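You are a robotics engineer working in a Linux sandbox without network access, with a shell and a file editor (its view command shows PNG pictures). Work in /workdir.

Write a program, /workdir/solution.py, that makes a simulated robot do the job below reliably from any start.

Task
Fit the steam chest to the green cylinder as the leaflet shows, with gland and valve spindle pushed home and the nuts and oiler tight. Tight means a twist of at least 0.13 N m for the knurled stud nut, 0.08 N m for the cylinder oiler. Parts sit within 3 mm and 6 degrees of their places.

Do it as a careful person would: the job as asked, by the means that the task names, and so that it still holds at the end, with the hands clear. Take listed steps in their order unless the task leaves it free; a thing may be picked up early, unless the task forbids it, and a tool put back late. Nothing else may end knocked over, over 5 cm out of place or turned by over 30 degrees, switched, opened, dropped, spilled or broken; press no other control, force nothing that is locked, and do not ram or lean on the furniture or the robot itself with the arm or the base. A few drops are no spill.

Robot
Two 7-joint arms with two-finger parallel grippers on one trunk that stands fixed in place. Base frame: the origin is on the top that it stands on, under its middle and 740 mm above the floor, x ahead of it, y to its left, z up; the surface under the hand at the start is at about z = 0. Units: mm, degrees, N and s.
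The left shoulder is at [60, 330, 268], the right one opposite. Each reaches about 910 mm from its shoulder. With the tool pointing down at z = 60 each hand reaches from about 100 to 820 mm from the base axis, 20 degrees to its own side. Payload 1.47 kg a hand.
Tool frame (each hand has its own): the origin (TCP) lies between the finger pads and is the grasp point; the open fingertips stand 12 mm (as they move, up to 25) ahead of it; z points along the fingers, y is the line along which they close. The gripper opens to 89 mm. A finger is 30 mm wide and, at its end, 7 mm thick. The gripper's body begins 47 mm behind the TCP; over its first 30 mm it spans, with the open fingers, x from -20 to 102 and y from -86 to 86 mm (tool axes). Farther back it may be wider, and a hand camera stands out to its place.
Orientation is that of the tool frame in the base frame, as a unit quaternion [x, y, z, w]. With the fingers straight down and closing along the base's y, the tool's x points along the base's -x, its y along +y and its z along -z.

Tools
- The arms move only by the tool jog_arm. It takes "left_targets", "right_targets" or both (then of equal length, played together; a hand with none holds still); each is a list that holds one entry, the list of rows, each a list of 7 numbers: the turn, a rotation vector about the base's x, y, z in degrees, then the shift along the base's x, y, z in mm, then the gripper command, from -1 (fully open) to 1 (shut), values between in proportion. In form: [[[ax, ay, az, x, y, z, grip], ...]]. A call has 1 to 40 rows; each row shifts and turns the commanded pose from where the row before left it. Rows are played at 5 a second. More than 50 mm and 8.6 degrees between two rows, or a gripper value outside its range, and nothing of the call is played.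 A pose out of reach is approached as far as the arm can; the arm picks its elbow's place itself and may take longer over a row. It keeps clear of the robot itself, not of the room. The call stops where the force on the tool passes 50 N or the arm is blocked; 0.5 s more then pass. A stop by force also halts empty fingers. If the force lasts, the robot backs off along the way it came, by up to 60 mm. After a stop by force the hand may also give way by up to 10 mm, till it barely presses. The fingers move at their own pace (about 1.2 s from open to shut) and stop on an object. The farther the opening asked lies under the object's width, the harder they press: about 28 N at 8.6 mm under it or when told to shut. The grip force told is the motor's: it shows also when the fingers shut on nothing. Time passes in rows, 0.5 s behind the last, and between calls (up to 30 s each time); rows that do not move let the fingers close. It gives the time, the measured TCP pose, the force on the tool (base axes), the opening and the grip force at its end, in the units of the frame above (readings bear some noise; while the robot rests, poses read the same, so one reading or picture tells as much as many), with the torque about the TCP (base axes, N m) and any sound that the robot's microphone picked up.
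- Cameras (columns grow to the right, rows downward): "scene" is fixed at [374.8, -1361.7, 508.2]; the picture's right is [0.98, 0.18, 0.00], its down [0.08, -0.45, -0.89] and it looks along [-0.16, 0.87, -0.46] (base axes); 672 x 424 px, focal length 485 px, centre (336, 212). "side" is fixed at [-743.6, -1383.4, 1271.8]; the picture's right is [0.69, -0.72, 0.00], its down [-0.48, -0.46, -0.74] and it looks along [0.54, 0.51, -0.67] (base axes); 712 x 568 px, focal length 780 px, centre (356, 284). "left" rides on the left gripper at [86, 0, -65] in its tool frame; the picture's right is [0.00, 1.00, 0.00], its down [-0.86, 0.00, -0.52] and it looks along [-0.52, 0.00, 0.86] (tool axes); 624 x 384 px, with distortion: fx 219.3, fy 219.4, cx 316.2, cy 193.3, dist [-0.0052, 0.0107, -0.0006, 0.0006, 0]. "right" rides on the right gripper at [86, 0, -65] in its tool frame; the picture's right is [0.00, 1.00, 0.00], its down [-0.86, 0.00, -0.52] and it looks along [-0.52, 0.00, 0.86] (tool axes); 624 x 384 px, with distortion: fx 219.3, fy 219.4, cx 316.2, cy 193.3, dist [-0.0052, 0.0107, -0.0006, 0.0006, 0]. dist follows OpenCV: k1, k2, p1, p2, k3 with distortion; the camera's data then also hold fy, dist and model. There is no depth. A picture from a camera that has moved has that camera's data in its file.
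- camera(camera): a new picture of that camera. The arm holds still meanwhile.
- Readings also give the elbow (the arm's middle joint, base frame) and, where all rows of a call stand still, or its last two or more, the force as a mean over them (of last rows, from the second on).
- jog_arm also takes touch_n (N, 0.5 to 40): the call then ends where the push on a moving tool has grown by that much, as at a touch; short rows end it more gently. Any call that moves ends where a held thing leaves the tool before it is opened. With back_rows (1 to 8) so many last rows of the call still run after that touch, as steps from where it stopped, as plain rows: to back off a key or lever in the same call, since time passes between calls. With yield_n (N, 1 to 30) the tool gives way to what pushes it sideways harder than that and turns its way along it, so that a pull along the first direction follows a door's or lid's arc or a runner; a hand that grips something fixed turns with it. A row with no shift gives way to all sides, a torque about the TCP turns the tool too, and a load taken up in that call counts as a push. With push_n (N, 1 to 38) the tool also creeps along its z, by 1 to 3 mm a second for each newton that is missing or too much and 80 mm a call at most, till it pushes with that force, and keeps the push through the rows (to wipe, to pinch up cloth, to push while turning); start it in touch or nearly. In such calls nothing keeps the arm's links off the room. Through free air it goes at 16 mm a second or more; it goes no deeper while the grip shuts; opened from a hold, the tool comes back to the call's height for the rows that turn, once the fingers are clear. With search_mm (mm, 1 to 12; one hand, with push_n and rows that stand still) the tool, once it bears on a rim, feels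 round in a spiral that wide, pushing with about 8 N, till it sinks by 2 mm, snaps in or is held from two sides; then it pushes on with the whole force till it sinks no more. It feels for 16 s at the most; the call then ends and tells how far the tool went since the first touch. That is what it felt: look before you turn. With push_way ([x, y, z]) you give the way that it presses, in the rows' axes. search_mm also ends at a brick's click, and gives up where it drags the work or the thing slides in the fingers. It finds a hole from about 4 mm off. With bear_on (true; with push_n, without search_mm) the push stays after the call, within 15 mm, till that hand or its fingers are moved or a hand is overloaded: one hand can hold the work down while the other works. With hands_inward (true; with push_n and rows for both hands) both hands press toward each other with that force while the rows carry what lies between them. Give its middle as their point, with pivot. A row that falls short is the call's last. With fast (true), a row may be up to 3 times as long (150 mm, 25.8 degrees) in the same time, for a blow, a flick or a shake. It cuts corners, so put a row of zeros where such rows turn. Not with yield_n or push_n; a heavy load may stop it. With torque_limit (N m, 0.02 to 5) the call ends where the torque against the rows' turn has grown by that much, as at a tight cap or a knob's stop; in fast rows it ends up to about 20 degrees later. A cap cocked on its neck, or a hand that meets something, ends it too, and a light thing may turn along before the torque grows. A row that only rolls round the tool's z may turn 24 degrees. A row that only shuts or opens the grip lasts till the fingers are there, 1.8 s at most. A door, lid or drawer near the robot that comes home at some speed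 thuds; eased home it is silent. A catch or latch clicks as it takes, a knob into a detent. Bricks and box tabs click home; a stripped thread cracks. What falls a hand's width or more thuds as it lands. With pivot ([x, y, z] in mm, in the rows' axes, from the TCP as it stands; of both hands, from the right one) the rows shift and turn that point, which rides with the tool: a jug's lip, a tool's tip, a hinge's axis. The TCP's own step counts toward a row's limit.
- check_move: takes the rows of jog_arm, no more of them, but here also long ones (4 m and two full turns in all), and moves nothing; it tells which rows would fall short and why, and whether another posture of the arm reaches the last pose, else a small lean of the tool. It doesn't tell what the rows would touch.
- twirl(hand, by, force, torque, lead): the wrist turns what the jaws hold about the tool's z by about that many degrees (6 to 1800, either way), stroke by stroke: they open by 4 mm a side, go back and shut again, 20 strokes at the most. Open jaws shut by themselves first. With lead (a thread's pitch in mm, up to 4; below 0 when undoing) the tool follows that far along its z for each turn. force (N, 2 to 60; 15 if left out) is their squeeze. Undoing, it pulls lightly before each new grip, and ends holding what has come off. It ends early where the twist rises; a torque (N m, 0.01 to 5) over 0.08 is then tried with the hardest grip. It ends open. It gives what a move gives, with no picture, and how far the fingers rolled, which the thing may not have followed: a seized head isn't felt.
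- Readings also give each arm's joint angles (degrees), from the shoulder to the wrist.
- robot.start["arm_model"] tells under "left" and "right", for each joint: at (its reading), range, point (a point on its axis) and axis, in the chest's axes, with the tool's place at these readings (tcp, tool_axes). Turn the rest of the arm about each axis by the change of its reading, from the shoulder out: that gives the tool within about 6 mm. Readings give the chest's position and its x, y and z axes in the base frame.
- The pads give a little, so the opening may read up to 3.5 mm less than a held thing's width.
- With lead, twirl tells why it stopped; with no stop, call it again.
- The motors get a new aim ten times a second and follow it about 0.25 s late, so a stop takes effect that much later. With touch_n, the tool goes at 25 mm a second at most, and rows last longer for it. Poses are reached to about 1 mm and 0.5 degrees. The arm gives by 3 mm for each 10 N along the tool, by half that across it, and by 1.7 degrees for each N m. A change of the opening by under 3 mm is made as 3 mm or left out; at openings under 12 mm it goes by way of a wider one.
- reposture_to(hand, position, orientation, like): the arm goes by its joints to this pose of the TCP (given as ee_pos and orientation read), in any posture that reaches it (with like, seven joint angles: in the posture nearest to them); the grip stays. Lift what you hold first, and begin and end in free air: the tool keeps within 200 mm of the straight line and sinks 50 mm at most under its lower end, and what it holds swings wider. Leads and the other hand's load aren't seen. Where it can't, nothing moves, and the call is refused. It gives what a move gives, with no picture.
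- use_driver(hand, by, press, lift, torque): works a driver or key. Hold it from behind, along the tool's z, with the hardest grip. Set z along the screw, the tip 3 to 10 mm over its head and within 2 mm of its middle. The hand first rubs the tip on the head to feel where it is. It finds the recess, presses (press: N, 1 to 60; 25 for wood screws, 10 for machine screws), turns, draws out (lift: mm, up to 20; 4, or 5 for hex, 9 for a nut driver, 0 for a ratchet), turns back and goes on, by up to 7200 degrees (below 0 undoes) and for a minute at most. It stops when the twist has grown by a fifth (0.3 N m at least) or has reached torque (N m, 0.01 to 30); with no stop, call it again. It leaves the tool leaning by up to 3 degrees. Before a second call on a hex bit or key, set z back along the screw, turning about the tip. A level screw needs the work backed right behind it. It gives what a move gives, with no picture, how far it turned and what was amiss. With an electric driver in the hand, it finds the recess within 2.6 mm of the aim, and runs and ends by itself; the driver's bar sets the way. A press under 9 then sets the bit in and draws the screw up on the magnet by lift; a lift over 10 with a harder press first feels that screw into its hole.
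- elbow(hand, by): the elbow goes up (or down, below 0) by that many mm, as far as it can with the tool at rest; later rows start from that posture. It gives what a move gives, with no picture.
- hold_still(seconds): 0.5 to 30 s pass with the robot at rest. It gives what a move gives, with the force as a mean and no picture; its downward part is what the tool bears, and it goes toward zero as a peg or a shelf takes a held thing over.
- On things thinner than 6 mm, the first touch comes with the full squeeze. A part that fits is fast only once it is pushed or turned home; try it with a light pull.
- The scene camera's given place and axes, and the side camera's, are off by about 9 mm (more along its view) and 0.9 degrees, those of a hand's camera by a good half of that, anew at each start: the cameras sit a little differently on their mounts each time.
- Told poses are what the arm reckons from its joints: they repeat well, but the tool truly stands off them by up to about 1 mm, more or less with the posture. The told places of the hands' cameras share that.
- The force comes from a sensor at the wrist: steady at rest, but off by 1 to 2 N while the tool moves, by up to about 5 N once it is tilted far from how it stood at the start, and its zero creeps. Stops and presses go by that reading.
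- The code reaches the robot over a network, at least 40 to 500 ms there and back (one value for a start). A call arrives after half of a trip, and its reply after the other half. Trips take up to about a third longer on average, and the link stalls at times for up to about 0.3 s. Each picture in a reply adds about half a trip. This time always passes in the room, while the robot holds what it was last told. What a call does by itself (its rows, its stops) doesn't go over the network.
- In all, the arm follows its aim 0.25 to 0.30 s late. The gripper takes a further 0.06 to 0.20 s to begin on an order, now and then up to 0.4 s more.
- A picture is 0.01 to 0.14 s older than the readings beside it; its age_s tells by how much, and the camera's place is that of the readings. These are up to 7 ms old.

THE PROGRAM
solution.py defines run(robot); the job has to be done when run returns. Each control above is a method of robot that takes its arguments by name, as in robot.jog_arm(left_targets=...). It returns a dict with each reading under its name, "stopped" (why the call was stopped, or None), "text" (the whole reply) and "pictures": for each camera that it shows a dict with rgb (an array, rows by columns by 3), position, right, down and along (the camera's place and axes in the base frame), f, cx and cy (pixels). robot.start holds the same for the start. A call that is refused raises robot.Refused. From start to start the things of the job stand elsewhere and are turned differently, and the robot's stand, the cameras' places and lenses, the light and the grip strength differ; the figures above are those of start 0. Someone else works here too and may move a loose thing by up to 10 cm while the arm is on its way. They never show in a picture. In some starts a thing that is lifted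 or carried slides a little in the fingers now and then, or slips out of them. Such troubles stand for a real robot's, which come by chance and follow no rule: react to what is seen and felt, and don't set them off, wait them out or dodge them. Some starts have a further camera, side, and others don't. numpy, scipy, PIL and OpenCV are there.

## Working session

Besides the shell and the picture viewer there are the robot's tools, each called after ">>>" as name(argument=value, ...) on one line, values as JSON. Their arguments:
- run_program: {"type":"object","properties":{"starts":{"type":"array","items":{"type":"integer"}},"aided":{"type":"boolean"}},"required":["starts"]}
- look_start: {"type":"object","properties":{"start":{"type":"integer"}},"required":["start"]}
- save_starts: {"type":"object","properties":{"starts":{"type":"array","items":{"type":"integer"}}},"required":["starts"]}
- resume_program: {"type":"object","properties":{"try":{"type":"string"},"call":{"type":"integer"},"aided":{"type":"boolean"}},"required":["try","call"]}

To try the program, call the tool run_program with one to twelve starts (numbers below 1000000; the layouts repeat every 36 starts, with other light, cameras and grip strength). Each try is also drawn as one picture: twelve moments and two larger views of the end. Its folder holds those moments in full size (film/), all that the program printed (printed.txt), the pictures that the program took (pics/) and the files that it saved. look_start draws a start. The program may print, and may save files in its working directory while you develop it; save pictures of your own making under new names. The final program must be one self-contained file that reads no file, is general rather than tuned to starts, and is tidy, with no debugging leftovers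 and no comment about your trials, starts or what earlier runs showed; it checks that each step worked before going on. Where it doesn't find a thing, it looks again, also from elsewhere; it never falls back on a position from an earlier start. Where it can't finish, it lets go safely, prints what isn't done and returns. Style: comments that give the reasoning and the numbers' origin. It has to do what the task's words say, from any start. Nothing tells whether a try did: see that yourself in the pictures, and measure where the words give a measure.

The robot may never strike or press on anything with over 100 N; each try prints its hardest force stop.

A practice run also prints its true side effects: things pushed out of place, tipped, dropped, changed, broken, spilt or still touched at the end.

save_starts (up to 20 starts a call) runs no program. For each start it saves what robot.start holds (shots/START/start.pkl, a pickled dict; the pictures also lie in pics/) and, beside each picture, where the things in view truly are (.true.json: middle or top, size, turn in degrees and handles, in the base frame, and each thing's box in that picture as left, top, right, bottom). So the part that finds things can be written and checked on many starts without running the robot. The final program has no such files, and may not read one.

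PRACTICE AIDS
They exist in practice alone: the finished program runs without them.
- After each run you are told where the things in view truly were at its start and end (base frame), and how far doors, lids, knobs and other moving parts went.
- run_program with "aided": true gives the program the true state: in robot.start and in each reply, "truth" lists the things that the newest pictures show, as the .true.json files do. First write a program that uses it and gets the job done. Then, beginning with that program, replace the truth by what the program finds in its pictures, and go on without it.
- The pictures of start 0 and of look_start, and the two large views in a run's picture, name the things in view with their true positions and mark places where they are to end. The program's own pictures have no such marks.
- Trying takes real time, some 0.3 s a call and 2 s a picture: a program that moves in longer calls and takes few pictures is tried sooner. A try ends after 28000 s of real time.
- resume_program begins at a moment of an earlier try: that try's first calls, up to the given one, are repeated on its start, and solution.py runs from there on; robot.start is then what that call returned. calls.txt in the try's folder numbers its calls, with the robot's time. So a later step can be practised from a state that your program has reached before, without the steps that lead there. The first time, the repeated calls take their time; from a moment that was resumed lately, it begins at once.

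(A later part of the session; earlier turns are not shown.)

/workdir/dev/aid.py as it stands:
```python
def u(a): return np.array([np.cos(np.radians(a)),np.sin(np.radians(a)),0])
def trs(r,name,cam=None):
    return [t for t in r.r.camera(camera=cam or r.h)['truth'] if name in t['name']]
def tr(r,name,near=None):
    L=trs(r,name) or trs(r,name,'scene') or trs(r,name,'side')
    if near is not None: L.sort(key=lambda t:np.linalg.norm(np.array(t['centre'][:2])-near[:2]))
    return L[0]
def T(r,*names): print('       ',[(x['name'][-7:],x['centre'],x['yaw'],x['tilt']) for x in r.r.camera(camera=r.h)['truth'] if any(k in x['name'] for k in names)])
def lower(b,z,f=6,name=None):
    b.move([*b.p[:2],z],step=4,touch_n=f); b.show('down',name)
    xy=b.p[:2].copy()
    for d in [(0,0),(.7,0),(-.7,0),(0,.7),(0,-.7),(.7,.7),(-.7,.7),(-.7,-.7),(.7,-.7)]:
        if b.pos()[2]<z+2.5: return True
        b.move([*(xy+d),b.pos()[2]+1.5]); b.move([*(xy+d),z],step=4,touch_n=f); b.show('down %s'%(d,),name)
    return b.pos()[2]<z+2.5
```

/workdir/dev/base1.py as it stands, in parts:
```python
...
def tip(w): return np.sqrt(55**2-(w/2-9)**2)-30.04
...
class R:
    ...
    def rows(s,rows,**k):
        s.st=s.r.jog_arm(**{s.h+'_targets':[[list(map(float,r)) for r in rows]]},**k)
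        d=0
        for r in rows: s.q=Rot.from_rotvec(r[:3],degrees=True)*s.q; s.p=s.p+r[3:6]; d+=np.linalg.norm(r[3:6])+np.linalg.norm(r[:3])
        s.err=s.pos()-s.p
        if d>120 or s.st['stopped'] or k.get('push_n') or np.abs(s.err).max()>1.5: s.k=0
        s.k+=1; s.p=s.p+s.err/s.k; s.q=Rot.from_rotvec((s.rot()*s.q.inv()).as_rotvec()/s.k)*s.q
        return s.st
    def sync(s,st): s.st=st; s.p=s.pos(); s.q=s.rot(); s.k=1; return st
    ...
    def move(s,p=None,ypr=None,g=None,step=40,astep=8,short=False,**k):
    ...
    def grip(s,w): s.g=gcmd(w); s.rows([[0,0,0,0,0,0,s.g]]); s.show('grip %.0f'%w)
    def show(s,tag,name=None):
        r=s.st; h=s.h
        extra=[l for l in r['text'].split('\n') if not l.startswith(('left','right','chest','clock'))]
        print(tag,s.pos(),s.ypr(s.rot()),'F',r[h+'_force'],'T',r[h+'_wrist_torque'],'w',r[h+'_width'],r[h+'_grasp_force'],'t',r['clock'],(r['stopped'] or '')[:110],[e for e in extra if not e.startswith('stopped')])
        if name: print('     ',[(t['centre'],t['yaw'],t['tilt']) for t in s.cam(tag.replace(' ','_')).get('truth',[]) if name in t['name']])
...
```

```bash
cd /workdir; cut -c1-250 runs/026_start5/printed.txt | head -14; tail -26 runs/026_start5/calls.txt | tr '\n' ';'; sed -n '/^C=np/,$p' runs/023_start5/solution.py; sed -n '/^C=np/,$p' runs/024_start5/solution.py; cut -c1-220 runs/024_start5/printed.txt
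```

```text
resume [296.6 -70.9 112.2] [89.84 -0.08  0.08] F [0.0, 0.2, -0.5] T [-0.02, 0.01, 0.01] w 14.8 25.9 t 269.4  []
      [([296.0, -9.0, 92.0], -90.0, 10)]
pull 0 [296.4 -81.1 111.9] [89.84 -0.08  0.08] F [0.1, 0.3, -0.5] T [-0.03, 0.04, 0.02] w 14.8 26.1 t 271.2  []
        [(' chest', [295.0, 22.0, 93.0], 0), (' valve', [296.0, 21.0, 89.0], 0), (' gland', [296.0, -28.0, 93.0], 3), ('pindle', [296.0, -19.0, 93.0], 10), ('linder', [296.0, 4.0, 65.0], 0)]
pull 1 [296.2 -90.9 112.2] [89.84 -0.08  0.08] F [-0.2, 0.2, -0.7] T [-0.01, 0.0, 0.03] w 14.8 25.9 t 273.1  []
        [(' chest', [295.0, 22.0, 93.0], 0), (' valve', [296.0, 21.0, 89.0], 0), (' gland', [296.0, -28.0, 92.0], 4), ('pindle', [296.0, -29.0, 92.0], 10), ('linder', [296.0, 4.0, 65.0], 0)]
pull 2 [ 296.5 -100.5  111.8] [89.92 -0.16 -0.  ] F [-0.3, 0.4, -0.5] T [-0.06, 0.0, 0.02] w 14.8 26.2 t 275.0  []
        [(' chest', [295.0, 22.0, 93.0], 0), (' valve', [296.0, 21.0, 89.0], 0), (' gland', [296.0, -28.0, 92.0], 4), ('pindle', [297.0, -38.0, 92.0], 10), ('linder', [296.0, 4.0, 65.0], 0)]
pull 3 [ 296.8 -110.7  111.7] [89.92 -0.16 -0.  ] F [-0.1, 0.4, -0.6] T [-0.05, 0.02, 0.03] w 14.8 26.0 t 276.8  []
        [(' chest', [295.0, 22.0, 93.0], 0), (' valve', [296.0, 21.0, 89.0], 0), (' gland', [296.0, -29.0, 92.0], 4), ('pindle', [296.0, -48.0, 92.0], 10), ('linder', [296.0, 4.0, 65.0], 0)]
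pull 4 [ 296.4 -121.   112. ] [89.92 -0.16 -0.  ] F [0.1, 0.0, -0.5] T [-0.05, 0.02, 0.01] w 14.8 26.2 t 278.6  []
        [(' chest', [295.0, 22.0, 93.0], 0), (' valve', [296.0, 21.0, 89.0], 0), (' gland', [296.0, -36.0, 92.0], 10), ('pindle', [296.0, -59.0, 92.0], 10), ('linder', [296.0, 4.0, 65.0], 0)]
pull 5 [ 295.7 -131.   111.9] [89.92 -0.16 -0.  ] F [-0.1, 0.1, -0.8] T [-0.07, 0.0, 0.01] w 14.8 25.9 t 280.5  []
        [(' chest', [295.0, 22.0, 93.0], 0), (' valve', [296.0, 21.0, 89.0], 0), (' gland', [296.0, -46.0, 92.0], 12), ('pindle', [296.0, -68.0, 92.0], 10), ('linder', [296.0, 4.0, 65.0], 0)]
186 269.4 s jog_arm;187 269.7 s camera;188 271.2 s jog_arm;189 271.6 s camera;190 273.1 s jog_arm;191 273.4 s camera;192 275.0 s jog_arm;193 275.3 s camera;194 276.8 s jog_arm;195 277.2 s camera;196 278.6 s jog_arm;197 279.0 s camera;198 280.5 s jog_arm;199 280.9 s camera;200 282.4 s jog_arm;201 282.8 s camera;202 284.2 s jog_arm;203 284.6 s camera;204 286.1 s jog_arm;205 286.5 s camera;206 287.9 s jog_arm;207 288.2 s camera;208 289.7 s jog_arm;209 290.0 s camera;210 294.0 s hold_still;211 294.4 s camera;C=np.array([296.6,15.0,78])
def run(robot):
    r=R(robot,'right',g=1); r.show('resume','valve spindle')
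    b=R(robot,'left',g=1); b.show('left','gland')
    def go(y):
        for i in range(4):
            st=r.move([C[0],y,112],step=3,touch_n=4); r.show('in %d'%y,'valve spindle')
            if not st['stopped']: return True
    if not go(-161): return
    b.st=r.st; b.grip(34); b.show('released','gland'); b.move([b.p[0],b.p[1]-1,150],(270,3)); b.move([b.p[0],0,190]); b.g=gcmd(30)
    q=ori(270,10); off=q.apply([-15,0,tip(30)])
    p=np.array([C[0],C[1]+48,90])-off
    b.over(p+[0,8,0],(270,10),z=200); b.show('back','chest')
    b.move(p+[0,-4,0],step=2,touch_n=3); b.show('back touch','gland')
    r.st=b.st
    go(-62); r.show('home','gland')
    for i in range(14):
        r.move(r.p+[0,1.5,0]); r.show('step %d'%i); print('    L',r.st['left_force'],r.st['left_ee_pos'])
        if r.st['right_force'][1]<-40: break
    r.show('end','gland'); r.show('end','valve spindle')
C=np.array([296.6,15.0,78])
def run(robot):
    r=R(robot,'right',g=1); r.show('resume','valve spindle')
    def T(): print('       ',[(x['name'][-6:],x['centre'],x['tilt']) for x in robot.camera(camera='left')['truth'] if any(k in x['name'] for k in ('valve','gland','steam','cylinder'))])
    for i in range(12):
        r.rows([[0,0,0,0,-3,0,1]]); r.show('pull %d'%i); 
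        if i>5: T()
resume [296.4 -57.1 110.3] [89.36 -1.22  0.56] F [0.0, -30.3, 6.6] T [-0.44, 0.0, 0.17] w 14.8 25.9 t 219.8  []
      [([296.0, -2.0, 92.0], -90.0, 14)]
pull 0 [296.4 -57.1 110.2] [89.52 -1.06  0.4 ] F [-0.4, -22.0, 3.3] T [-0.43, -0.01, 0.1] w 14.8 26.2 t 221.5  []
pull 1 [296.3 -57.3 110.2] [89.51 -0.81  0.16] F [1.3, -14.9, 0.0] T [-0.33, -0.02, 0.01] w 14.8 26.1 t 222.6  []
pull 2 [296.4 -57.4 110.2] [89.68 -0.57  0.24] F [0.0, -10.0, -1.1] T [-0.26, -0.03, 0.01] w 14.8 25.8 t 223.7  []
pull 3 [296.1 -58.8 110.3] [89.84 -0.41  0.08] F [1.1, -4.4, -2.9] T [-0.22, -0.02, -0.01] w 14.8 25.7 t 224.9  []
pull 4 [296.1 -59.2 111.2] [90.   -0.32  0.  ] F [-0.4, 0.5, -3.2] T [-0.26, 0.02, 0.06] w 14.8 26.2 t 226.0  []
pull 5 [296.7 -61.9 111.8] [89.92  0.08 -0.24] F [-0.2, 0.1, -1.9] T [-0.1, -0.03, 0.01] w 14.8 26.2 t 227.1  []
pull 6 [296.1 -64.8 112.3] [89.92  0.08 -0.08] F [0.1, -0.1, -1.8] T [-0.08, 0.01, 0.0] w 14.8 25.8 t 228.1  []
        [(' chest', [296.0, 18.0, 93.0], 0), (' valve', [297.0, 18.0, 89.0], 0), (' gland', [296.0, -37.0, 93.0], 6), ('pindle', [296.0, -10.0, 94.0], 13), (' oiler', [440.0, -246.0, 12.0], 86), ('linder', [296.0, 0.0, 6
pull 7 [296.6 -68.2 111.9] [89.92  0.24 -0.08] F [0.0, 0.0, -1.1] T [-0.02, 0.0, 0.02] w 14.8 25.7 t 229.7  []
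        [(' chest', [296.0, 18.0, 93.0], 0), (' valve', [297.0, 18.0, 89.0], 0), (' gland', [297.0, -40.0, 93.0], 4), ('pindle', [297.0, -13.0, 94.0], 13), (' oiler', [440.0, -246.0, 12.0], 86), ('linder', [296.0, 0.0, 6
pull 8 [296.2 -71.2 111.6] [89.92  0.24 -0.08] F [0.0, 0.1, -1.1] T [-0.03, 0.0, 0.01] w 14.8 25.7 t 231.3  []
        [(' chest', [296.0, 18.0, 93.0], 0), (' valve', [297.0, 18.0, 89.0], 0), (' gland', [296.0, -43.0, 93.0], 5), ('pindle', [296.0, -16.0, 94.0], 13), (' oiler', [440.0, -246.0, 12.0], 86), ('linder', [296.0, 0.0, 6
pull 9 [296.7 -74.2 112.6] [89.92  0.24 -0.08] F [-0.2, 0.0, -1.3] T [-0.02, -0.04, 0.01] w 14.8 25.6 t 233.0  []
        [(' chest', [296.0, 18.0, 93.0], 0), (' valve', [297.0, 18.0, 89.0], 0), (' gland', [297.0, -46.0, 94.0], 6), ('pindle', [297.0, -19.0, 94.0], 13), (' oiler', [440.0, -246.0, 12.0], 86), ('linder', [296.0, 0.0, 6
pull 10 [296.4 -77.1 112.3] [89.92  0.24 -0.08] F [-0.1, 0.1, -1.1] T [-0.05, -0.02, 0.01] w 14.8 25.7 t 234.6  []
        [(' chest', [296.0, 18.0, 93.0], 0), (' valve', [297.0, 18.0, 89.0], 0), (' gland', [296.0, -49.0, 93.0], 6), ('pindle', [296.0, -22.0, 94.0], 13), (' oiler', [440.0, -246.0, 12.0], 86), ('linder', [296.0, 0.0, 6
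pull 11 [295.8 -80.4 111.9] [89.92  0.08 -0.08] F [-0.1, 0.2, -1.2] T [-0.05, -0.01, 0.01] w 14.8 25.1 t 236.2  []
        [(' chest', [296.0, 18.0, 93.0], 0), (' valve', [297.0, 18.0, 89.0], 0), (' gland', [296.0, -52.0, 93.0], 5), ('pindle', [296.0, -25.0, 94.0], 13), (' oiler', [440.0, -246.0, 12.0], 86), ('linder', [296.0, 0.0, 6
```

```bash
cd /workdir; head -14 runs/014_start5/printed.txt | cut -c1-200; for n in 20 21 22; do echo == $n; sed -n '/^C=np/,$p' runs/0${n}_start5/solution.py | cut -c1-200 | tail -14; cut -c1-190 runs/0${n}_start5/printed.txt | tail -24; done
```

```text
resume [302.8 -72.4 110.4] [115.48  -0.     0.  ] F [-0.1, 0.1, -0.4] T [-0.03, -0.01, 0.02] w 11.6 0.0 t 154.1  []
grip 28 [302.8 -72.6 110.3] [115.48  -0.     0.  ] F [0.0, 0.0, -0.4] T [-0.02, 0.0, 0.02] w 27.5 0.1 t 155.7  []
open [302.8 -72.6 110.3] [115.48  -0.     0.  ] F [0.0, 0.0, -0.4] T [-0.02, 0.0, 0.02] w 27.5 0.1 t 155.7  []
      [([310.0, -84.0, 10.0], 137.0, 180)]
later [302.8 -72.6 110.3] [115.48  -0.     0.  ] F [-0.1, 0.1, -0.5] T [-0.03, -0.01, 0.01] w 27.5 0.1 t 162.0  []
      [([310.0, -84.0, 10.0], 137.0, 180)]
back [303.3 -93.9 110.7] [115.48   0.06  -0.1 ] F [-0.2, 0.2, -0.5] T [-0.04, -0.03, 0.01] w 27.5 0.0 t 164.0  []
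      [([310.0, -84.0, 10.0], 137.0, 180)]
grip 12 [303.2 -93.6 110.6] [115.48  -0.     0.  ] F [-0.2, 0.3, -0.4] T [-0.06, -0.02, 0.01] w 11.6 0.0 t 166.0  []
shut [303.2 -93.6 110.6] [115.48  -0.     0.  ] F [-0.2, 0.3, -0.4] T [-0.06, -0.02, 0.01] w 11.6 0.0 t 166.0  []
      [([310.0, -84.0, 10.0], 137.0, 180)]
touch [297.6 -58.5 110.1] [115.48  -0.     0.  ] F [-0.2, 0.1, -0.6] T [-0.03, -0.03, 0.01] w 11.6 0.1 t 171.3  []
      [([310.0, -84.0, 10.0], 137.0, 180)]
gland step 0 [297.3 -56.4 110.2] [115.48  -0.     0.  ] F [-0.1, 0.3, -0.7] T [-0.06, 0.0, 0.01] w 11.6 0.1 t 172.9  []
== 20
    q=ori(81,0,0); g=g-q.apply([0,0,17])
    b.move(g-q.apply([0,0,30]),(81,0,0)); b.move(g,step=8,touch_n=5); b.show('down','gland')
    b.grip(0); b.show('gland held','gland')
    b.move([*b.p[:2],100]); b.show('up','gland')
    p=np.array([C[0],-76,110])
    b.over(p,(270,0,0),z=190); b.show('gland before','gland')
    if b.st['left_width']<18: return
    t=tr(b,'gland')['centre']; b.move(b.p+[C[0]-t[0],0,93-t[2]])
    b.move(b.p+[0,28,0],step=2,touch_n=4); b.show('gland touch','gland')
    r.st=b.st
    r.over([280,-380,100],(89,0),z=150); t=tr(r,'valve spindle'); print(t)
    h=np.array(t['centre'])+u(t['yaw'])*58
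    r.move([*h[:2],70],(t['yaw']+180,0)); r.move([*h[:2],44],step=8,touch_n=5); r.grip(0); r.show('spindle held','valve spindle')
    r.move([*h[:2],112],step=15); r.move([C[0],-195,112],(90,0)); r.show('spindle before','valve spindle')
resume [ 337.6 -248.   120.2] [89.92 -0.08  0.08] F [0.0, 0.2, -0.5] T [-0.05, 0.0, 0.01] w 88.7 0.0 t 110.7  []
down [ 339.5 -231.4   26.7] [80.76 -0.27  0.38] F [0.0, 0.4, 0.1] T [-0.07, 0.0, -0.01] w 33.7 0.1 t 130.1  []
      [([337.0, -248.0, 10.0], 81.0, 0)]
grip 0 [ 339.4 -231.6   27. ] [80.76 -0.27  0.38] F [0.1, 0.1, 0.5] T [-0.02, -0.01, 0.0] w 22.8 25.4 t 132.1  []
gland held [ 339.4 -231.6   27. ] [80.76 -0.27  0.38] F [0.1, 0.1, 0.5] T [-0.02, -0.01, 0.0] w 22.8 25.4 t 132.1  []
      [([337.0, -248.0, 10.0], 81.0, 0)]
up [ 339.2 -230.9   99.6] [80.76  0.15  0.17] F [-0.1, -0.2, -0.8] T [0.06, -0.01, 0.0] w 22.8 26.0 t 134.0  []
      [([337.0, -248.0, 83.0], 81.0, 0)]
gland before [296.4 -76.5 110.7] [-90.16  -0.24  -0.08] F [-0.4, -0.4, -0.4] T [0.06, -0.06, -0.01] w 22.8 25.2 t 145.4  []
      [([297.0, -60.0, 93.0], -90.0, 0)]
gland touch [295.2 -49.6 109.9] [-90.16   0.    -0.16] F [0.2, -0.8, 0.1] T [0.01, -0.01, -0.01] w 22.8 25.8 t 151.9 stopped in row 14 (left hand): the force on the tool changed by as much a
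      [([296.0, -33.0, 93.0], -90.0, 0)]
{'name': 'valve spindle', 'centre': [280.0, -324.0, 25.0], 'size': [128.0, 15.0, 15.0], 'yaw': -91.0, 'tilt': 15, 'foot_top_z': [16.0, 34.0]}
grip 0 [ 279.1 -381.9   44. ] [89.11  0.   -0.32] F [-0.4, 0.2, -0.5] T [-0.05, -0.05, 0.02] w 14.8 25.9 t 165.1  []
spindle held [ 279.1 -381.9   44. ] [89.11  0.   -0.32] F [-0.4, 0.2, -0.5] T [-0.05, -0.05, 0.02] w 14.8 25.9 t 165.1  []
      [([280.0, -324.0, 25.0], -91.0, 15)]
spindle before [ 296.6 -194.8  111.5] [89.92  0.08 -0.08] F [-0.1, 0.1, -0.7] T [-0.04, -0.01, 0.01] w 14.8 26.3 t 169.5  []
      [([297.0, -137.0, 93.0], -90.0, 15)]
== 21
            st=r.move([C[0],y,112],step=3,touch_n=4); r.show('in %d'%y,'valve spindle')
            if not st['stopped']: return True
    if not go(-140): return
    b.st=r.st; b.grip(34); b.show('released','gland'); b.move([*b.p[:2],190]); b.g=gcmd(30)
    q=ori(270,10); off=q.apply([-15,0,tip(30)])
    p=np.array([C[0],C[1]+48,90])-off
    b.over(p+[0,8,0],(270,10),z=200); b.show('back','chest')
    b.move(p+[0,-4,0],step=2,touch_n=3); b.show('back touch','gland')
    r.st=b.st
    go(-62); r.show('home','gland')
    for i in range(14):
        r.move(r.p+[0,1.5,0]); r.show('step %d'%i); print('    L',r.st['left_force'],r.st['left_ee_pos'])
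        if r.st['right_force'][1]<-40: break
    r.show('end','gland'); r.show('end','valve spindle')
resume [ 296.8 -195.   112. ] [89.92  0.08 -0.08] F [-0.1, 0.1, -0.7] T [-0.04, -0.01, 0.01] w 14.8 25.9 t 169.5  []
      [([297.0, -137.0, 93.0], -90.0, 15)]
left [296.2 -49.9 109.7] [-90.16   0.    -0.16] F [-0.3, -0.5, 0.0] T [0.04, 0.0, -0.01] w 22.8 25.9 t 169.5  []
      [([297.0, -33.0, 93.0], -90.0, 0)]
in -140 [ 296.3 -159.4  112.3] [89.92  0.24 -0.08] F [0.1, -0.6, -1.1] T [0.0, 0.02, 0.01] w 14.8 25.8 t 174.3 stopped in row 14 (right hand): the force on the tool changed by as much as was
      [([297.0, -101.0, 93.0], -90.0, 15)]
in -140 [ 296.6 -159.1  112.2] [89.84  0.24 -0.08] F [-0.3, -1.2, -0.7] T [0.07, -0.05, 0.01] w 14.8 26.0 t 176.1 stopped in row 2 (right hand): the force on the tool changed by as much as w
      [([297.0, -101.0, 93.0], -90.0, 14)]
in -140 [ 296.6 -158.1  112.2] [89.84  0.57 -0.08] F [-0.5, -2.2, -0.1] T [0.17, -0.06, 0.03] w 14.8 25.9 t 178.1 stopped in row 3 (right hand): the force on the tool changed by as much as w
      [([297.0, -99.0, 93.0], -90.0, 14)]
in -140 [ 296.9 -156.8  111.9] [89.84  0.89 -0.08] F [-0.5, -2.1, -0.4] T [0.38, -0.05, 0.04] w 14.8 25.7 t 180.0 stopped in row 3 (right hand): the force on the tool changed by as much as w
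      [([297.0, -98.0, 92.0], -90.0, 14)]
== 22
C=np.array([296.6,15.0,78])
def run(robot):
    r=R(robot,'right',g=1); r.show('resume','valve spindle')
    b=R(robot,'left',g=1); b.show('left','gland')
    r.move([C[0],-162,112],step=5)
    for i in range(22):
        r.move(r.p+[0,2,0]); r.show('step %d'%i); print('    L',r.st['left_force'],r.st['left_wrist_torque'],r.st['left_ee_pos'])
        if i%4==3:
            b.st=r.st; t=b.cam('l%d'%i)['truth']; print([(x['name'][-6:],x['centre'],x['tilt']) for x in t if 'spindle' in x['name'] or 'gland' in x['name'] or 'slide' in x['name']])
        if r.st['right_force'][1]<-14: break
resume [ 296.8 -195.   112. ] [89.92  0.08 -0.08] F [-0.1, 0.1, -0.7] T [-0.04, -0.01, 0.01] w 14.8 25.9 t 169.5  []
      [([297.0, -137.0, 93.0], -90.0, 15)]
left [296.2 -49.9 109.7] [-90.16   0.    -0.16] F [-0.3, -0.5, 0.0] T [0.04, 0.0, -0.01] w 22.8 25.9 t 169.5  []
      [([297.0, -33.0, 93.0], -90.0, 0)]
step 0 [ 296.6 -160.   111.9] [89.92  0.08 -0.08] F [-0.1, 0.0, -0.8] T [-0.03, -0.02, 0.02] w 14.8 26.2 t 173.9  []
    L [-0.2, 0.0, 0.6] [0.04, 0.02, 0.0] [296.3, -49.7, 109.7]
step 1 [ 296.6 -158.9  111.8] [89.84  0.32  0.  ] F [-0.2, -2.5, -0.9] T [0.14, -0.04, 0.0] w 14.8 26.2 t 175.1  []
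    L [-0.8, 1.2, 0.6] [-0.22, 0.02, 0.02] [296.3, -49.5, 109.8]
step 2 [ 296.8 -158.2  111.6] [89.84  0.57 -0.08] F [-0.4, -5.3, -0.3] T [0.25, -0.02, 0.05] w 14.8 25.9 t 176.2  []
    L [-0.4, 1.4, 1.1] [-0.17, 0.03, 0.03] [296.3, -49.5, 109.9]
step 3 [ 296.7 -156.7  111.8] [89.84  1.13  0.  ] F [-0.6, -8.5, 0.3] T [0.56, -0.02, 0.05] w 14.8 26.3 t 177.3  []
    L [-0.4, 2.3, 0.7] [-0.48, 0.0, -0.02] [296.4, -49.5, 109.8]
[(' valve', [297.0, 14.0, 89.0], 0), (' gland', [297.0, -33.0, 93.0], 1), ('pindle', [297.0, -98.0, 93.0], 14), ('e rest', [280.0, -327.0, 14.0], 0)]
step 4 [ 296.9 -155.4  111.9] [89.84  1.3   0.  ] F [-0.7, -10.0, 0.1] T [0.66, -0.03, 0.07] w 14.8 26.6 t 179.0  []
    L [-0.1, 2.3, 0.1] [-0.68, 0.03, -0.01] [296.5, -49.2, 109.7]
step 5 [ 296.6 -154.   111.6] [89.67  1.7   0.09] F [0.0, -11.8, 1.1] T [0.9, 0.0, 0.07] w 14.8 26.2 t 180.1  []
    L [-0.2, 3.0, 0.0] [-0.8, 0.0, -0.05] [296.5, -49.1, 109.7]
step 6 [ 296.8 -152.8  112.1] [89.84  2.03  0.08] F [-0.9, -14.7, 1.0] T [1.11, -0.01, 0.12] w 14.8 25.7 t 181.2  []
    L [-0.4, 3.4, -0.4] [-1.05, -0.03, 0.0] [296.6, -48.8, 109.7]
```

```bash
cd /workdir; cat > dev/t30.py <<'E'
def run(robot):
    r=R(robot,'right',g=1); r.show('resume')
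    def T(): print('       ',[(x['name'][-6:],x['centre'],x['tilt']) for x in robot.camera(camera='left')['truth']+robot.camera(camera='scene')['truth'] if any(k in x['name'] for k in ('valve sp','gland','steam'))])
    r.grip(24); T(); r.move(r.p+[0,0,45]); r.move([296,-57,160],(0,0)); r.grip(0); T()
    r.move([296,-57,97.5+tip(0)],step=3,touch_n=3); r.show('down'); T()
    r.move([296,-40,97.5+tip(0)],step=2,touch_n=4); r.show('touch'); T()
    for i in range(30):
        r.rows([[0,0,0,0,2,0,r.g]]); r.show('step %d'%i); print('    L',r.st['left_force'],r.st['left_ee_pos'])
        if r.st['right_force'][1]<-40: break
    r.st=robot.hold_still(seconds=3); r.show('wait'); T()
    r.rows([[0,0,0,0,-4,0,r.g]]*6); r.sync(r.st); T(); r.move(r.p+[0,0,45]); r.grip(28); r.move([296,-91,160],(90,0)); r.move([296,-91,112],step=8,touch_n=4); r.grip(0); T()
    for i in range(6):
        r.rows([[0,0,0,0,-5,0,1]]*2); r.show('pull %d'%i); T()
E
cat dev/base1.py dev/aid.py dev/t30.py > solution.py
```

```text
(no output)
```

>>> resume_program(try="026_start5", call=191, aided=true)

```text
start 5: the program ran to its end; ended at 350 s after 58 calls; force stops 0; side effects: sc chest is still touched; picture: runs/030_start5/film.png
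truly, at the start (base frame, mm): copper gasket middle [208.0, 308.0, 21.0], turned -84.0 degrees; steam chest middle [375.0, 160.0, 13.0], turned -134.0 degrees; slide valve middle [186.0, 191.0, 11.0], turned 128.0 degrees; brass gland middle [337.0, -248.0, 10.0], turned 81.0 degrees; valve spindle middle [280.0, -324.0, 25.0], turned -91.0 degrees; copper gasket middle [303.0, 318.0, 21.0], turned -84.0 degrees; chest cover middle [332.0, -135.0, 13.0], turned -175.0 degrees; cylinder oiler middle [440.0, -246.0, 12.0], turned 30.0 degrees; knurled stud nut middle [471.0, -3.0, 6.0], turned 140.0 degrees; knurled stud nut middle [140.0, 20.0, 6.0], turned 61.0 degrees; knurled stud nut middle [409.0, 60.0, 6.0], turned -169.0 degrees; knurled stud nut middle [244.0, -230.0, 6.0], turned -122.0 degrees; green cylinder middle [296.0, -4.0, 65.0], turned -90.0 degrees; leaflet middle [610.0, 1.0, 133.0], turned -90.0 degrees; spindle rest middle [280.0, -327.0, 14.0], turned -91.0 degrees; gasket rack middle [255.0, 313.0, 10.0], turned -84.0 degrees
truly, at the end (base frame, mm): copper gasket middle [208.0, 308.0, 21.0], turned -84.0 degrees; steam chest middle [296.0, 26.0, 93.0], turned -90.0 degrees; slide valve middle [296.0, 25.0, 89.0], turned 90.0 degrees; brass gland middle [296.0, -24.0, 92.0], turned -90.0 degrees; valve spindle middle [296.0, -25.0, 92.0], turned -89.0 degrees; copper gasket middle [296.0, 26.0, 79.0], turned -90.0 degrees; chest cover middle [332.0, -135.0, 13.0], turned -175.0 degrees; cylinder oiler middle [440.0, -246.0, 12.0], turned 30.0 degrees; knurled stud nut middle [471.0, -3.0, 6.0], turned 140.0 degrees; knurled stud nut middle [140.0, 20.0, 6.0], turned 61.0 degrees; knurled stud nut middle [409.0, 60.0, 6.0], turned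 -169.0 degrees; knurled stud nut middle [244.0, -230.0, 6.0], turned -122.0 degrees; green cylinder middle [297.0, 8.0, 65.0], turned -90.0 degrees; spindle rest middle [280.0, -327.0, 14.0], turned -91.0 degrees; gasket rack middle [255.0, 313.0, 10.0], turned -84.0 degrees; leaflet middle [610.0, 1.0, 133.0], turned -90.0 degrees
    [(' chest', [296.0, 26.0, 93.0], 0), (' gland', [296.0, -24.0, 92.0], 7), ('pindle', [296.0, -25.0, 92.0], 20), (' chest', [296.0, 26.0, 93.0], 0), (' gland', [296.0, -24.0, 92.0], 7), ('pindle', [296.0, -25.0, 92.0], 20)]
pull 0 [297.  -99.8 113.2] [90.    0.32 -0.32] F [0.0, 0.1, 0.2] T [-0.01, 0.02, 0.02] w 0.0 20.0 t 336.9 stopped in row 2 (right hand): the held thing left the tool; the commanded pose is now the measured one []
        [(' chest', [296.0, 26.0, 93.0], 0), (' gland', [296.0, -24.0, 92.0], 7), ('pindle', [296.0, -25.0, 92.0], 21), (' chest', [296.0, 26.0, 93.0], 0), (' gland', [296.0, -24.0, 92.0], 7), ('pindle', [296.0, -25.0, 92.0], 21)]
pull 1 [ 296.9 -109.7  113.1] [90.    0.32 -0.32] F [-0.1, 0.0, -0.5] T [-0.01, -0.01, 0.01] w 0.0 21.1 t 339.1 stopped in row 2 (right hand): the held thing left the tool; the commanded pose is now the measured one []
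        [(' chest', [296.0, 26.0, 93.0], 0), (' gland', [296.0, -24.0, 92.0], 7), ('pindle', [296.0, -25.0, 92.0], 21), (' chest', [296.0, 26.0, 93.0], 0), (' gland', [296.0, -24.0, 92.0], 7), ('pindle', [296.0, -25.0, 92.0], 21)]
pull 2 [ 297.3 -120.   113.2] [90.    0.24 -0.41] F [0.0, 0.2, -0.6] T [-0.02, 0.0, 0.01] w 0.0 21.2 t 341.4  []
        [(' chest', [296.0, 26.0, 93.0], 0), (' gland', [296.0, -24.0, 92.0], 7), ('pindle', [296.0, -25.0, 92.0], 21), (' chest', [296.0, 26.0, 93.0], 0), (' gland', [296.0, -24.0, 92.0], 7), ('pindle', [296.0, -25.0, 92.0], 21)]
pull 3 [ 296.9 -130.4  112.7] [90.    0.24 -0.41] F [0.1, 0.2, -0.8] T [-0.04, 0.03, 0.02] w 0.0 21.9 t 343.8  []
        [(' chest', [296.0, 26.0, 93.0], 0), (' gland', [296.0, -24.0, 92.0], 7), ('pindle', [296.0, -25.0, 92.0], 21), (' chest', [296.0, 26.0, 93.0], 0), (' gland', [296.0, -24.0, 92.0], 7), ('pindle', [296.0, -25.0, 92.0], 21)]
pull 4 [ 296.7 -139.4  112.7] [90.    0.32 -0.32] F [0.0, 0.1, -0.7] T [-0.01, 0.01, 0.01] w 0.0 21.0 t 346.2  []
        [(' chest', [296.0, 26.0, 93.0], 0), (' gland', [296.0, -24.0, 92.0], 7), ('pindle', [296.0, -25.0, 92.0], 21), (' chest', [296.0, 26.0, 93.0], 0), (' gland', [296.0, -24.0, 92.0], 7), ('pindle', [296.0, -25.0, 92.0], 21)]
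pull 5 [ 296.9 -149.7  113. ] [90.    0.24 -0.41] F [0.1, 0.1, -0.7] T [-0.02, 0.03, 0.02] w 0.0 20.8 t 348.5  []
        [(' chest', [296.0, 26.0, 93.0], 0), (' gland', [296.0, -24.0, 92.0], 7), ('pindle', [296.0, -25.0, 92.0], 21), (' chest', [296.0, 26.0, 93.0], 0), (' gland', [296.0, -24.0, 92.0], 7), ('pindle', [296.0, -25.0, 92.0], 21)]
```

```bash
cd /workdir; cut -c1-260 runs/030_start5/printed.txt; tail -2 runs/030_start5/calls.txt
```

```text
resume [296.4 -91.1 112.1] [89.84 -0.08  0.08] F [-0.3, 0.2, -0.5] T [-0.02, -0.01, 0.02] w 14.8 25.9 t 273.4  ['taken']
grip 24 [296.4 -91.1 112. ] [89.84 -0.16 -0.  ] F [-0.1, 0.4, -0.5] T [-0.06, -0.01, 0.0] w 23.6 0.1 t 275.2  []
        [(' chest', [295.0, 22.0, 93.0], 0), (' gland', [296.0, -29.0, 92.0], 5), ('pindle', [296.0, -29.0, 92.0], 18), (' chest', [295.0, 22.0, 93.0], 0), (' gland', [296.0, -29.0, 92.0], 5), ('pindle', [296.0, -29.0, 92.0], 18)]
grip 0 [296.4 -57.  160.4] [ 0.23  0.11 -0.23] F [-0.1, -0.1, -0.6] T [0.0, -0.01, 0.02] w 0.0 21.9 t 287.2  []
        [(' chest', [295.0, 22.0, 93.0], 0), (' gland', [296.0, -29.0, 92.0], 6), ('pindle', [296.0, -30.0, 92.0], 18), (' chest', [295.0, 22.0, 93.0], 0), (' gland', [296.0, -29.0, 92.0], 6), ('pindle', [296.0, -30.0, 92.0], 18)]
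down [296.3 -56.7 121.5] [ 0.23  0.11 -0.23] F [-0.1, 0.2, -0.4] T [-0.03, -0.02, 0.01] w 0.0 20.7 t 291.8  []
        [(' chest', [295.0, 22.0, 93.0], 0), (' gland', [296.0, -29.0, 92.0], 6), ('pindle', [296.0, -30.0, 92.0], 18), (' chest', [295.0, 22.0, 93.0], 0), (' gland', [296.0, -29.0, 92.0], 6), ('pindle', [296.0, -30.0, 92.0], 18)]
touch [296.4 -46.2 121.3] [ 0.23  0.11 -0.23] F [-0.1, -0.5, -0.7] T [-0.03, 0.02, 0.01] w 0.0 21.1 t 295.3 stopped in row 8 (right hand): the force on the tool changed by as much as was asked; the commanded pose now l []
        [(' chest', [296.0, 23.0, 93.0], 0), (' gland', [296.0, -27.0, 93.0], 2), ('pindle', [296.0, -28.0, 92.0], 16), (' chest', [296.0, 23.0, 93.0], 0), (' gland', [296.0, -27.0, 93.0], 2), ('pindle', [296.0, -28.0, 92.0], 16)]
step 0 [296.6 -45.7 121.3] [ 0.11 -0.   -0.46] F [-0.2, -3.9, 1.0] T [-0.07, 0.0, 0.02] w 0.0 21.1 t 297.4  []
    L [0.6, 2.5, -0.1] [295.6, 89.2, 110.2]
step 1 [296.5 -45.3 121.3] [ 0.   -0.   -0.46] F [0.7, -6.7, 1.9] T [-0.15, -0.02, 0.01] w 0.0 21.1 t 298.5  []
    L [0.5, 3.0, 0.3] [295.6, 89.4, 110.2]
step 2 [296.5 -44.8 121.5] [-0.   -0.11 -0.8 ] F [0.3, -10.7, 3.9] T [-0.21, 0.01, 0.01] w 0.0 20.7 t 299.6  []
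    L [0.4, 4.2, 0.7] [295.7, 89.9, 110.2]
step 3 [296.6 -44.6 121.5] [-0.12 -0.11 -1.03] F [-0.3, -14.1, 5.5] T [-0.29, -0.01, 0.02] w 0.0 21.1 t 300.7  []
    L [0.5, 3.9, 0.6] [295.7, 89.9, 110.2]
step 4 [296.7 -44.5 121.5] [ 0.11 -0.34 -1.03] F [-1.1, -19.0, 7.5] T [-0.34, 0.0, 0.03] w 0.0 21.3 t 301.8  []
    L [0.7, 4.4, 0.7] [295.7, 89.9, 110.2]
step 5 [296.6 -44.1 121.3] [-0.12 -0.34 -1.26] F [0.0, -23.6, 9.0] T [-0.42, 0.0, 0.03] w 0.0 20.7 t 303.0  []
    L [0.7, 4.5, 0.9] [295.7, 90.0, 110.2]
step 6 [296.8 -42.7 121.4] [-0.12 -0.46 -1.49] F [-0.8, -25.7, 9.9] T [-0.49, 0.0, 0.04] w 0.0 20.9 t 304.1  []
    L [0.8, 8.0, 1.9] [295.9, 91.2, 110.0]
step 7 [296.9 -42.5 121.4] [-0.12 -0.46 -1.6 ] F [-1.3, -28.0, 10.9] T [-0.54, 0.0, 0.05] w 0.0 21.7 t 305.1  []
    L [0.6, 8.2, 2.0] [295.9, 91.3, 110.0]
step 8 [297.3 -41.4 121.3] [-0.24 -0.57 -1.83] F [-1.5, -29.9, 12.0] T [-0.57, 0.03, 0.05] w 0.0 20.3 t 306.3  []
    L [0.6, 11.5, 2.8] [296.0, 92.2, 110.3]
step 9 [297.2 -40.8 121.6] [-0.35 -0.57 -1.95] F [-0.3, -33.5, 13.4] T [-0.63, 0.02, 0.06] w 0.0 21.1 t 307.4  []
    L [0.7, 12.7, 3.5] [296.0, 92.7, 110.3]
step 10 [297.4 -40.  121.2] [-0.36 -0.68 -2.18] F [-1.0, -36.6, 15.2] T [-0.7, 0.01, 0.06] w 0.0 20.1 t 308.4  []
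    L [0.3, 14.6, 4.2] [295.8, 93.2, 110.4]
step 11 [297.3 -39.1 121.5] [-0.36 -0.68 -2.29] F [-1.5, -39.1, 16.1] T [-0.75, 0.04, 0.07] w 0.0 21.0 t 309.6  []
    L [0.6, 16.9, 4.8] [295.9, 93.8, 110.4]
step 12 [297.8 -37.9 121.3] [-0.36 -0.79 -2.52] F [-2.0, -41.1, 16.7] T [-0.77, 0.06, 0.08] w 0.0 20.8 t 310.7  []
    L [0.6, 20.3, 6.1] [296.0, 95.1, 110.3]
wait [297.9 -37.8 121.2] [-0.36 -0.79 -2.41] F [-1.8, -40.8, 16.4] T [-0.77, 0.09, 0.08] w 0.0 20.4 t 314.6  []
        [(' chest', [296.0, 29.0, 93.0], 0), (' gland', [297.0, -20.0, 93.0], 1), ('pindle', [297.0, -21.0, 93.0], 14), (' chest', [296.0, 29.0, 93.0], 0), (' gland', [297.0, -20.0, 93.0], 1), ('pindle', [297.0, -21.0, 93.0], 14)]
        [(' chest', [296.0, 26.0, 93.0], 0), (' gland', [296.0, -24.0, 92.0], 6), ('pindle', [296.0, -25.0, 92.0], 20), (' chest', [296.0, 26.0, 93.0], 0), (' gland', [296.0, -24.0, 92.0], 6), ('pindle', [296.0, -25.0, 92.0], 19)]
grip 28 [296.5 -44.7 166.4] [ 0.34 -0.    0.  ] F [0.1, 0.2, -0.7] T [-0.03, 0.01, 0.0] w 28.1 0.1 t 321.7  []
grip 0 [297.2 -90.5 114.5] [90.    0.16 -0.32] F [-0.6, -1.8, 4.9] T [0.0, 0.01, 0.04] w 0.0 20.2 t 334.1  []
        [(' chest', [296.0, 26.0, 93.0], 0), (' gland', [296.0, -24.0, 92.0], 7), ('pindle', [296.0, -25.0, 92.0], 20), (' chest', [296.0, 26.0, 93.0], 0), (' gland', [296.0, -24.0, 92.0], 7), ('pindle', [296.0, -25.0, 92.0], 20)]
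pull 0 [297.  -99.8 113.2] [90.    0.32 -0.32] F [0.0, 0.1, 0.2] T [-0.01, 0.02, 0.02] w 0.0 20.0 t 336.9 stopped in row 2 (right hand): the held thing left the tool; the commanded pose is now the measured one []
        [(' chest', [296.0, 26.0, 93.0], 0), (' gland', [296.0, -24.0, 92.0], 7), ('pindle', [296.0, -25.0, 92.0], 21), (' chest', [296.0, 26.0, 93.0], 0), (' gland', [296.0, -24.0, 92.0], 7), ('pindle', [296.0, -25.0, 92.0], 21)]
pull 1 [ 296.9 -109.7  113.1] [90.    0.32 -0.32] F [-0.1, 0.0, -0.5] T [-0.01, -0.01, 0.01] w 0.0 21.1 t 339.1 stopped in row 2 (right hand): the held thing left the tool; the commanded pose is now the measured one []
        [(' chest', [296.0, 26.0, 93.0], 0), (' gland', [296.0, -24.0, 92.0], 7), ('pindle', [296.0, -25.0, 92.0], 21), (' chest', [296.0, 26.0, 93.0], 0), (' gland', [296.0, -24.0, 92.0], 7), ('pindle', [296.0, -25.0, 92.0], 21)]
pull 2 [ 297.3 -120.   113.2] [90.    0.24 -0.41] F [0.0, 0.2, -0.6] T [-0.02, 0.0, 0.01] w 0.0 21.2 t 341.4  []
        [(' chest', [296.0, 26.0, 93.0], 0), (' gland', [296.0, -24.0, 92.0], 7), ('pindle', [296.0, -25.0, 92.0], 21), (' chest', [296.0, 26.0, 93.0], 0), (' gland', [296.0, -24.0, 92.0], 7), ('pindle', [296.0, -25.0, 92.0], 21)]
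pull 3 [ 296.9 -130.4  112.7] [90.    0.24 -0.41] F [0.1, 0.2, -0.8] T [-0.04, 0.03, 0.02] w 0.0 21.9 t 343.8  []
        [(' chest', [296.0, 26.0, 93.0], 0), (' gland', [296.0, -24.0, 92.0], 7), ('pindle', [296.0, -25.0, 92.0], 21), (' chest', [296.0, 26.0, 93.0], 0), (' gland', [296.0, -24.0, 92.0], 7), ('pindle', [296.0, -25.0, 92.0], 21)]
pull 4 [ 296.7 -139.4  112.7] [90.    0.32 -0.32] F [0.0, 0.1, -0.7] T [-0.01, 0.01, 0.01] w 0.0 21.0 t 346.2  []
        [(' chest', [296.0, 26.0, 93.0], 0), (' gland', [296.0, -24.0, 92.0], 7), ('pindle', [296.0, -25.0, 92.0], 21), (' chest', [296.0, 26.0, 93.0], 0), (' gland', [296.0, -24.0, 92.0], 7), ('pindle', [296.0, -25.0, 92.0], 21)]
pull 5 [ 296.9 -149.7  113. ] [90.    0.24 -0.41] F [0.1, 0.1, -0.7] T [-0.02, 0.03, 0.02] w 0.0 20.8 t 348.5  []
        [(' chest', [296.0, 26.0, 93.0], 0), (' gland', [296.0, -24.0, 92.0], 7), ('pindle', [296.0, -25.0, 92.0], 21), (' chest', [296.0, 26.0, 93.0], 0), (' gland', [296.0, -24.0, 92.0], 7), ('pindle', [296.0, -25.0, 92.0], 21)]
248 348.9 s camera
249 349.4 s camera
```

```bash
cd /workdir; cat > dev/t31.py <<'E'
def run(robot):
    b=R(robot,'left',g=1); b.show('resume')
    def T(): print('       ',[(x['name'][-6:],x['centre'],x['yaw'],x['tilt']) for x in robot.camera(camera='left')['truth'] if any(k in x['name'] for k in ('gland','steam'))])
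    T(); b.move(b.p+[0,-1,0]); p0=b.p.copy()
    for d in [(0,1),(0,2),(0,3),(0,0),(0,-1),(0,-2),(0,-3),(0,0),(1,0),(2,0),(3,0),(0,0),(-1,0),(-2,0),(-3,0),(0,0)]:
        b.rows([[0,0,0,*(p0+[d[0],0,d[1]]-p0*0-b.p)*0+[d[0]-getattr(b,'d',(0,0))[0],0,d[1]-getattr(b,'d',(0,0))[1]],1],[0,0,0,0,0,0,1],[0,0,0,0,0,0,1]]); b.d=d
        b.show(str(d)); print('     ',b.st.get('left_mean force'))
    b.sync(b.st); b.move(b.p+[0,3,0],step=1,touch_n=2); b.show('home'); T()
    b.grip(27); T()
    for i in range(4): robot.hold_still(seconds=4); T()
    b.grip(40); T()
E
cat dev/base1.py dev/aid.py dev/t31.py > solution.py
```

```text
(no output)
```

>>> resume_program(try="020_start5", call=106, aided=true)

```text
start 5: the program ran to its end; ended at 223 s after 32 calls; force stops 0; side effects: sc spindle is still touched; picture: runs/031_start5/film.png
truly, at the start (base frame, mm): copper gasket middle [208.0, 308.0, 21.0], turned -84.0 degrees; steam chest middle [375.0, 160.0, 13.0], turned -134.0 degrees; slide valve middle [186.0, 191.0, 11.0], turned 128.0 degrees; brass gland middle [337.0, -248.0, 10.0], turned 81.0 degrees; valve spindle middle [280.0, -324.0, 25.0], turned -91.0 degrees; copper gasket middle [303.0, 318.0, 21.0], turned -84.0 degrees; chest cover middle [332.0, -135.0, 13.0], turned -175.0 degrees; cylinder oiler middle [440.0, -246.0, 12.0], turned 30.0 degrees; knurled stud nut middle [471.0, -3.0, 6.0], turned 140.0 degrees; knurled stud nut middle [140.0, 20.0, 6.0], turned 61.0 degrees; knurled stud nut middle [409.0, 60.0, 6.0], turned -169.0 degrees; knurled stud nut middle [244.0, -230.0, 6.0], turned -122.0 degrees; green cylinder middle [296.0, -4.0, 65.0], turned -90.0 degrees; leaflet middle [610.0, 1.0, 133.0], turned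 -90.0 degrees; spindle rest middle [280.0, -327.0, 14.0], turned -91.0 degrees; gasket rack middle [255.0, 313.0, 10.0], turned -84.0 degrees
truly, at the end (base frame, mm): copper gasket middle [208.0, 308.0, 21.0], turned -84.0 degrees; steam chest middle [296.0, 16.0, 93.0], turned -91.0 degrees; slide valve middle [296.0, 14.0, 89.0], turned 90.0 degrees; brass gland middle [296.0, -34.0, 92.0], turned -90.0 degrees; valve spindle middle [297.0, -137.0, 93.0], turned -90.0 degrees; copper gasket middle [296.0, 14.0, 79.0], turned -90.0 degrees; chest cover middle [332.0, -135.0, 13.0], turned -175.0 degrees; cylinder oiler middle [440.0, -246.0, 12.0], turned 30.0 degrees; knurled stud nut middle [471.0, -3.0, 6.0], turned 140.0 degrees; knurled stud nut middle [140.0, 20.0, 6.0], turned 61.0 degrees; knurled stud nut middle [409.0, 60.0, 6.0], turned -169.0 degrees; knurled stud nut middle [244.0, -230.0, 6.0], turned -122.0 degrees; green cylinder middle [296.0, -4.0, 65.0], turned -90.0 degrees; spindle rest middle [280.0, -327.0, 14.0], turned -91.0 degrees; leaflet middle [610.0, 1.0, 133.0], turned -90.0 degrees; gasket rack middle [255.0, 313.0, 10.0], turned -84.0 degrees
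-0.1, 0.5, 7.5] T [0.14, -0.01, -0.01] w 22.8 25.9 t 182.4  []
      [-0.15, 0.49, 7.57]
(0, 0) [295.3 -50.4 108.6] [-90.32   0.    -0.16] F [0.0, -1.1, 0.5] T [-0.01, -0.04, -0.01] w 22.8 25.9 t 183.9  []
      [0.39, -1.46, 0.79]
(1, 0) [296.3 -50.5 108.7] [-90.16  -0.08  -0.08] F [-1.4, 0.1, 0.9] T [0.02, 0.02, 0.02] w 22.8 25.9 t 185.4  []
      [-1.17, -0.02, 0.91]
(2, 0) [296.8 -50.5 108.7] [-90.16  -0.08  -0.08] F [-2.7, 0.2, 1.1] T [0.03, 0.03, 0.06] w 22.8 25.7 t 187.0  []
      [-2.68, 0.29, 0.95]
(3, 0) [296.8 -50.6 108.6] [-90.16  -0.16  -0.32] F [-5.5, 1.0, 2.0] T [0.03, 0.04, 0.14] w 22.8 25.9 t 188.5  []
      [-5.33, 0.91, 1.93]
(0, 0) [295.9 -50.3 108.7] [-90.32   0.    -0.16] F [-0.1, 0.0, 0.5] T [-0.03, -0.06, -0.01] w 22.8 25.7 t 190.0  []
      [-0.16, -0.13, 0.37]
(-1, 0) [295.1 -50.2 108.6] [-90.32  -0.     0.  ] F [1.6, -0.5, 0.4] T [0.02, -0.05, -0.04] w 22.8 26.1 t 191.5  []
      [1.51, -0.28, 0.45]
(-2, 0) [294.3 -50.7 108.8] [-90.4  -0.    0. ] F [2.7, -0.7, -0.1] T [-0.04, -0.07, -0.1] w 22.8 25.7 t 193.0  []
      [2.37, -0.91, 0.03]
(-3, 0) [294.2 -50.6 108.9] [-90.32   0.08   0.24] F [5.0, -1.4, -0.8] T [-0.04, -0.12, -0.17] w 22.8 26.1 t 194.5  []
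      [4.79, -1.31, -0.76]
(0, 0) [295.1 -50.6 108.7] [-90.16   0.    -0.16] F [-0.8, -0.2, 0.4] T [0.03, -0.06, -0.01] w 22.8 26.3 t 196.0  []
      [-0.44, -0.21, 0.46]
home [295.2 -50.6 108.7] [-90.16   0.    -0.16] F [-0.2, -0.9, 0.1] T [0.02, -0.02, -0.01] w 22.8 25.8 t 197.3 stopped in row 2 (left hand): the force on the tool changed by as much as was asked; the commanded pose now li []
        [(' chest', [296.0, 16.0, 93.0], -91.0, 0), (' gland', [296.0, -34.0, 93.0], -90.0, 4)]
grip 27 [295.2 -50.5 108.7] [-90.32   0.    -0.16] F [-0.2, -0.2, 0.3] T [0.02, -0.03, -0.02] w 26.9 0.0 t 199.1  []
        [(' chest', [296.0, 16.0, 93.0], -91.0, 0), (' gland', [296.0, -34.0, 92.0], -90.0, 5)]
        [(' chest', [296.0, 16.0, 93.0], -91.0, 0), (' gland', [296.0, -34.0, 92.0], -90.0, 5)]
        [(' chest', [296.0, 16.0, 93.0], -91.0, 0), (' gland', [296.0, -34.0, 92.0], -90.0, 5)]
        [(' chest', [296.0, 16.0, 93.0], -91.0, 0), (' gland', [296.0, -34.0, 92.0], -90.0, 5)]
        [(' chest', [296.0, 16.0, 93.0], -91.0, 0), (' gland', [296.0, -34.0, 92.0], -90.0, 5)]
grip 40 [295.2 -50.6 108.7] [-90.32   0.    -0.16] F [-0.1, -0.1, 0.4] T [0.01, -0.02, 0.0] w 40.0 0.2 t 222.6  []
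        [(' chest', [296.0, 16.0, 93.0], -91.0, 0), (' gland', [296.0, -34.0, 92.0], -90.0, 5)]
```

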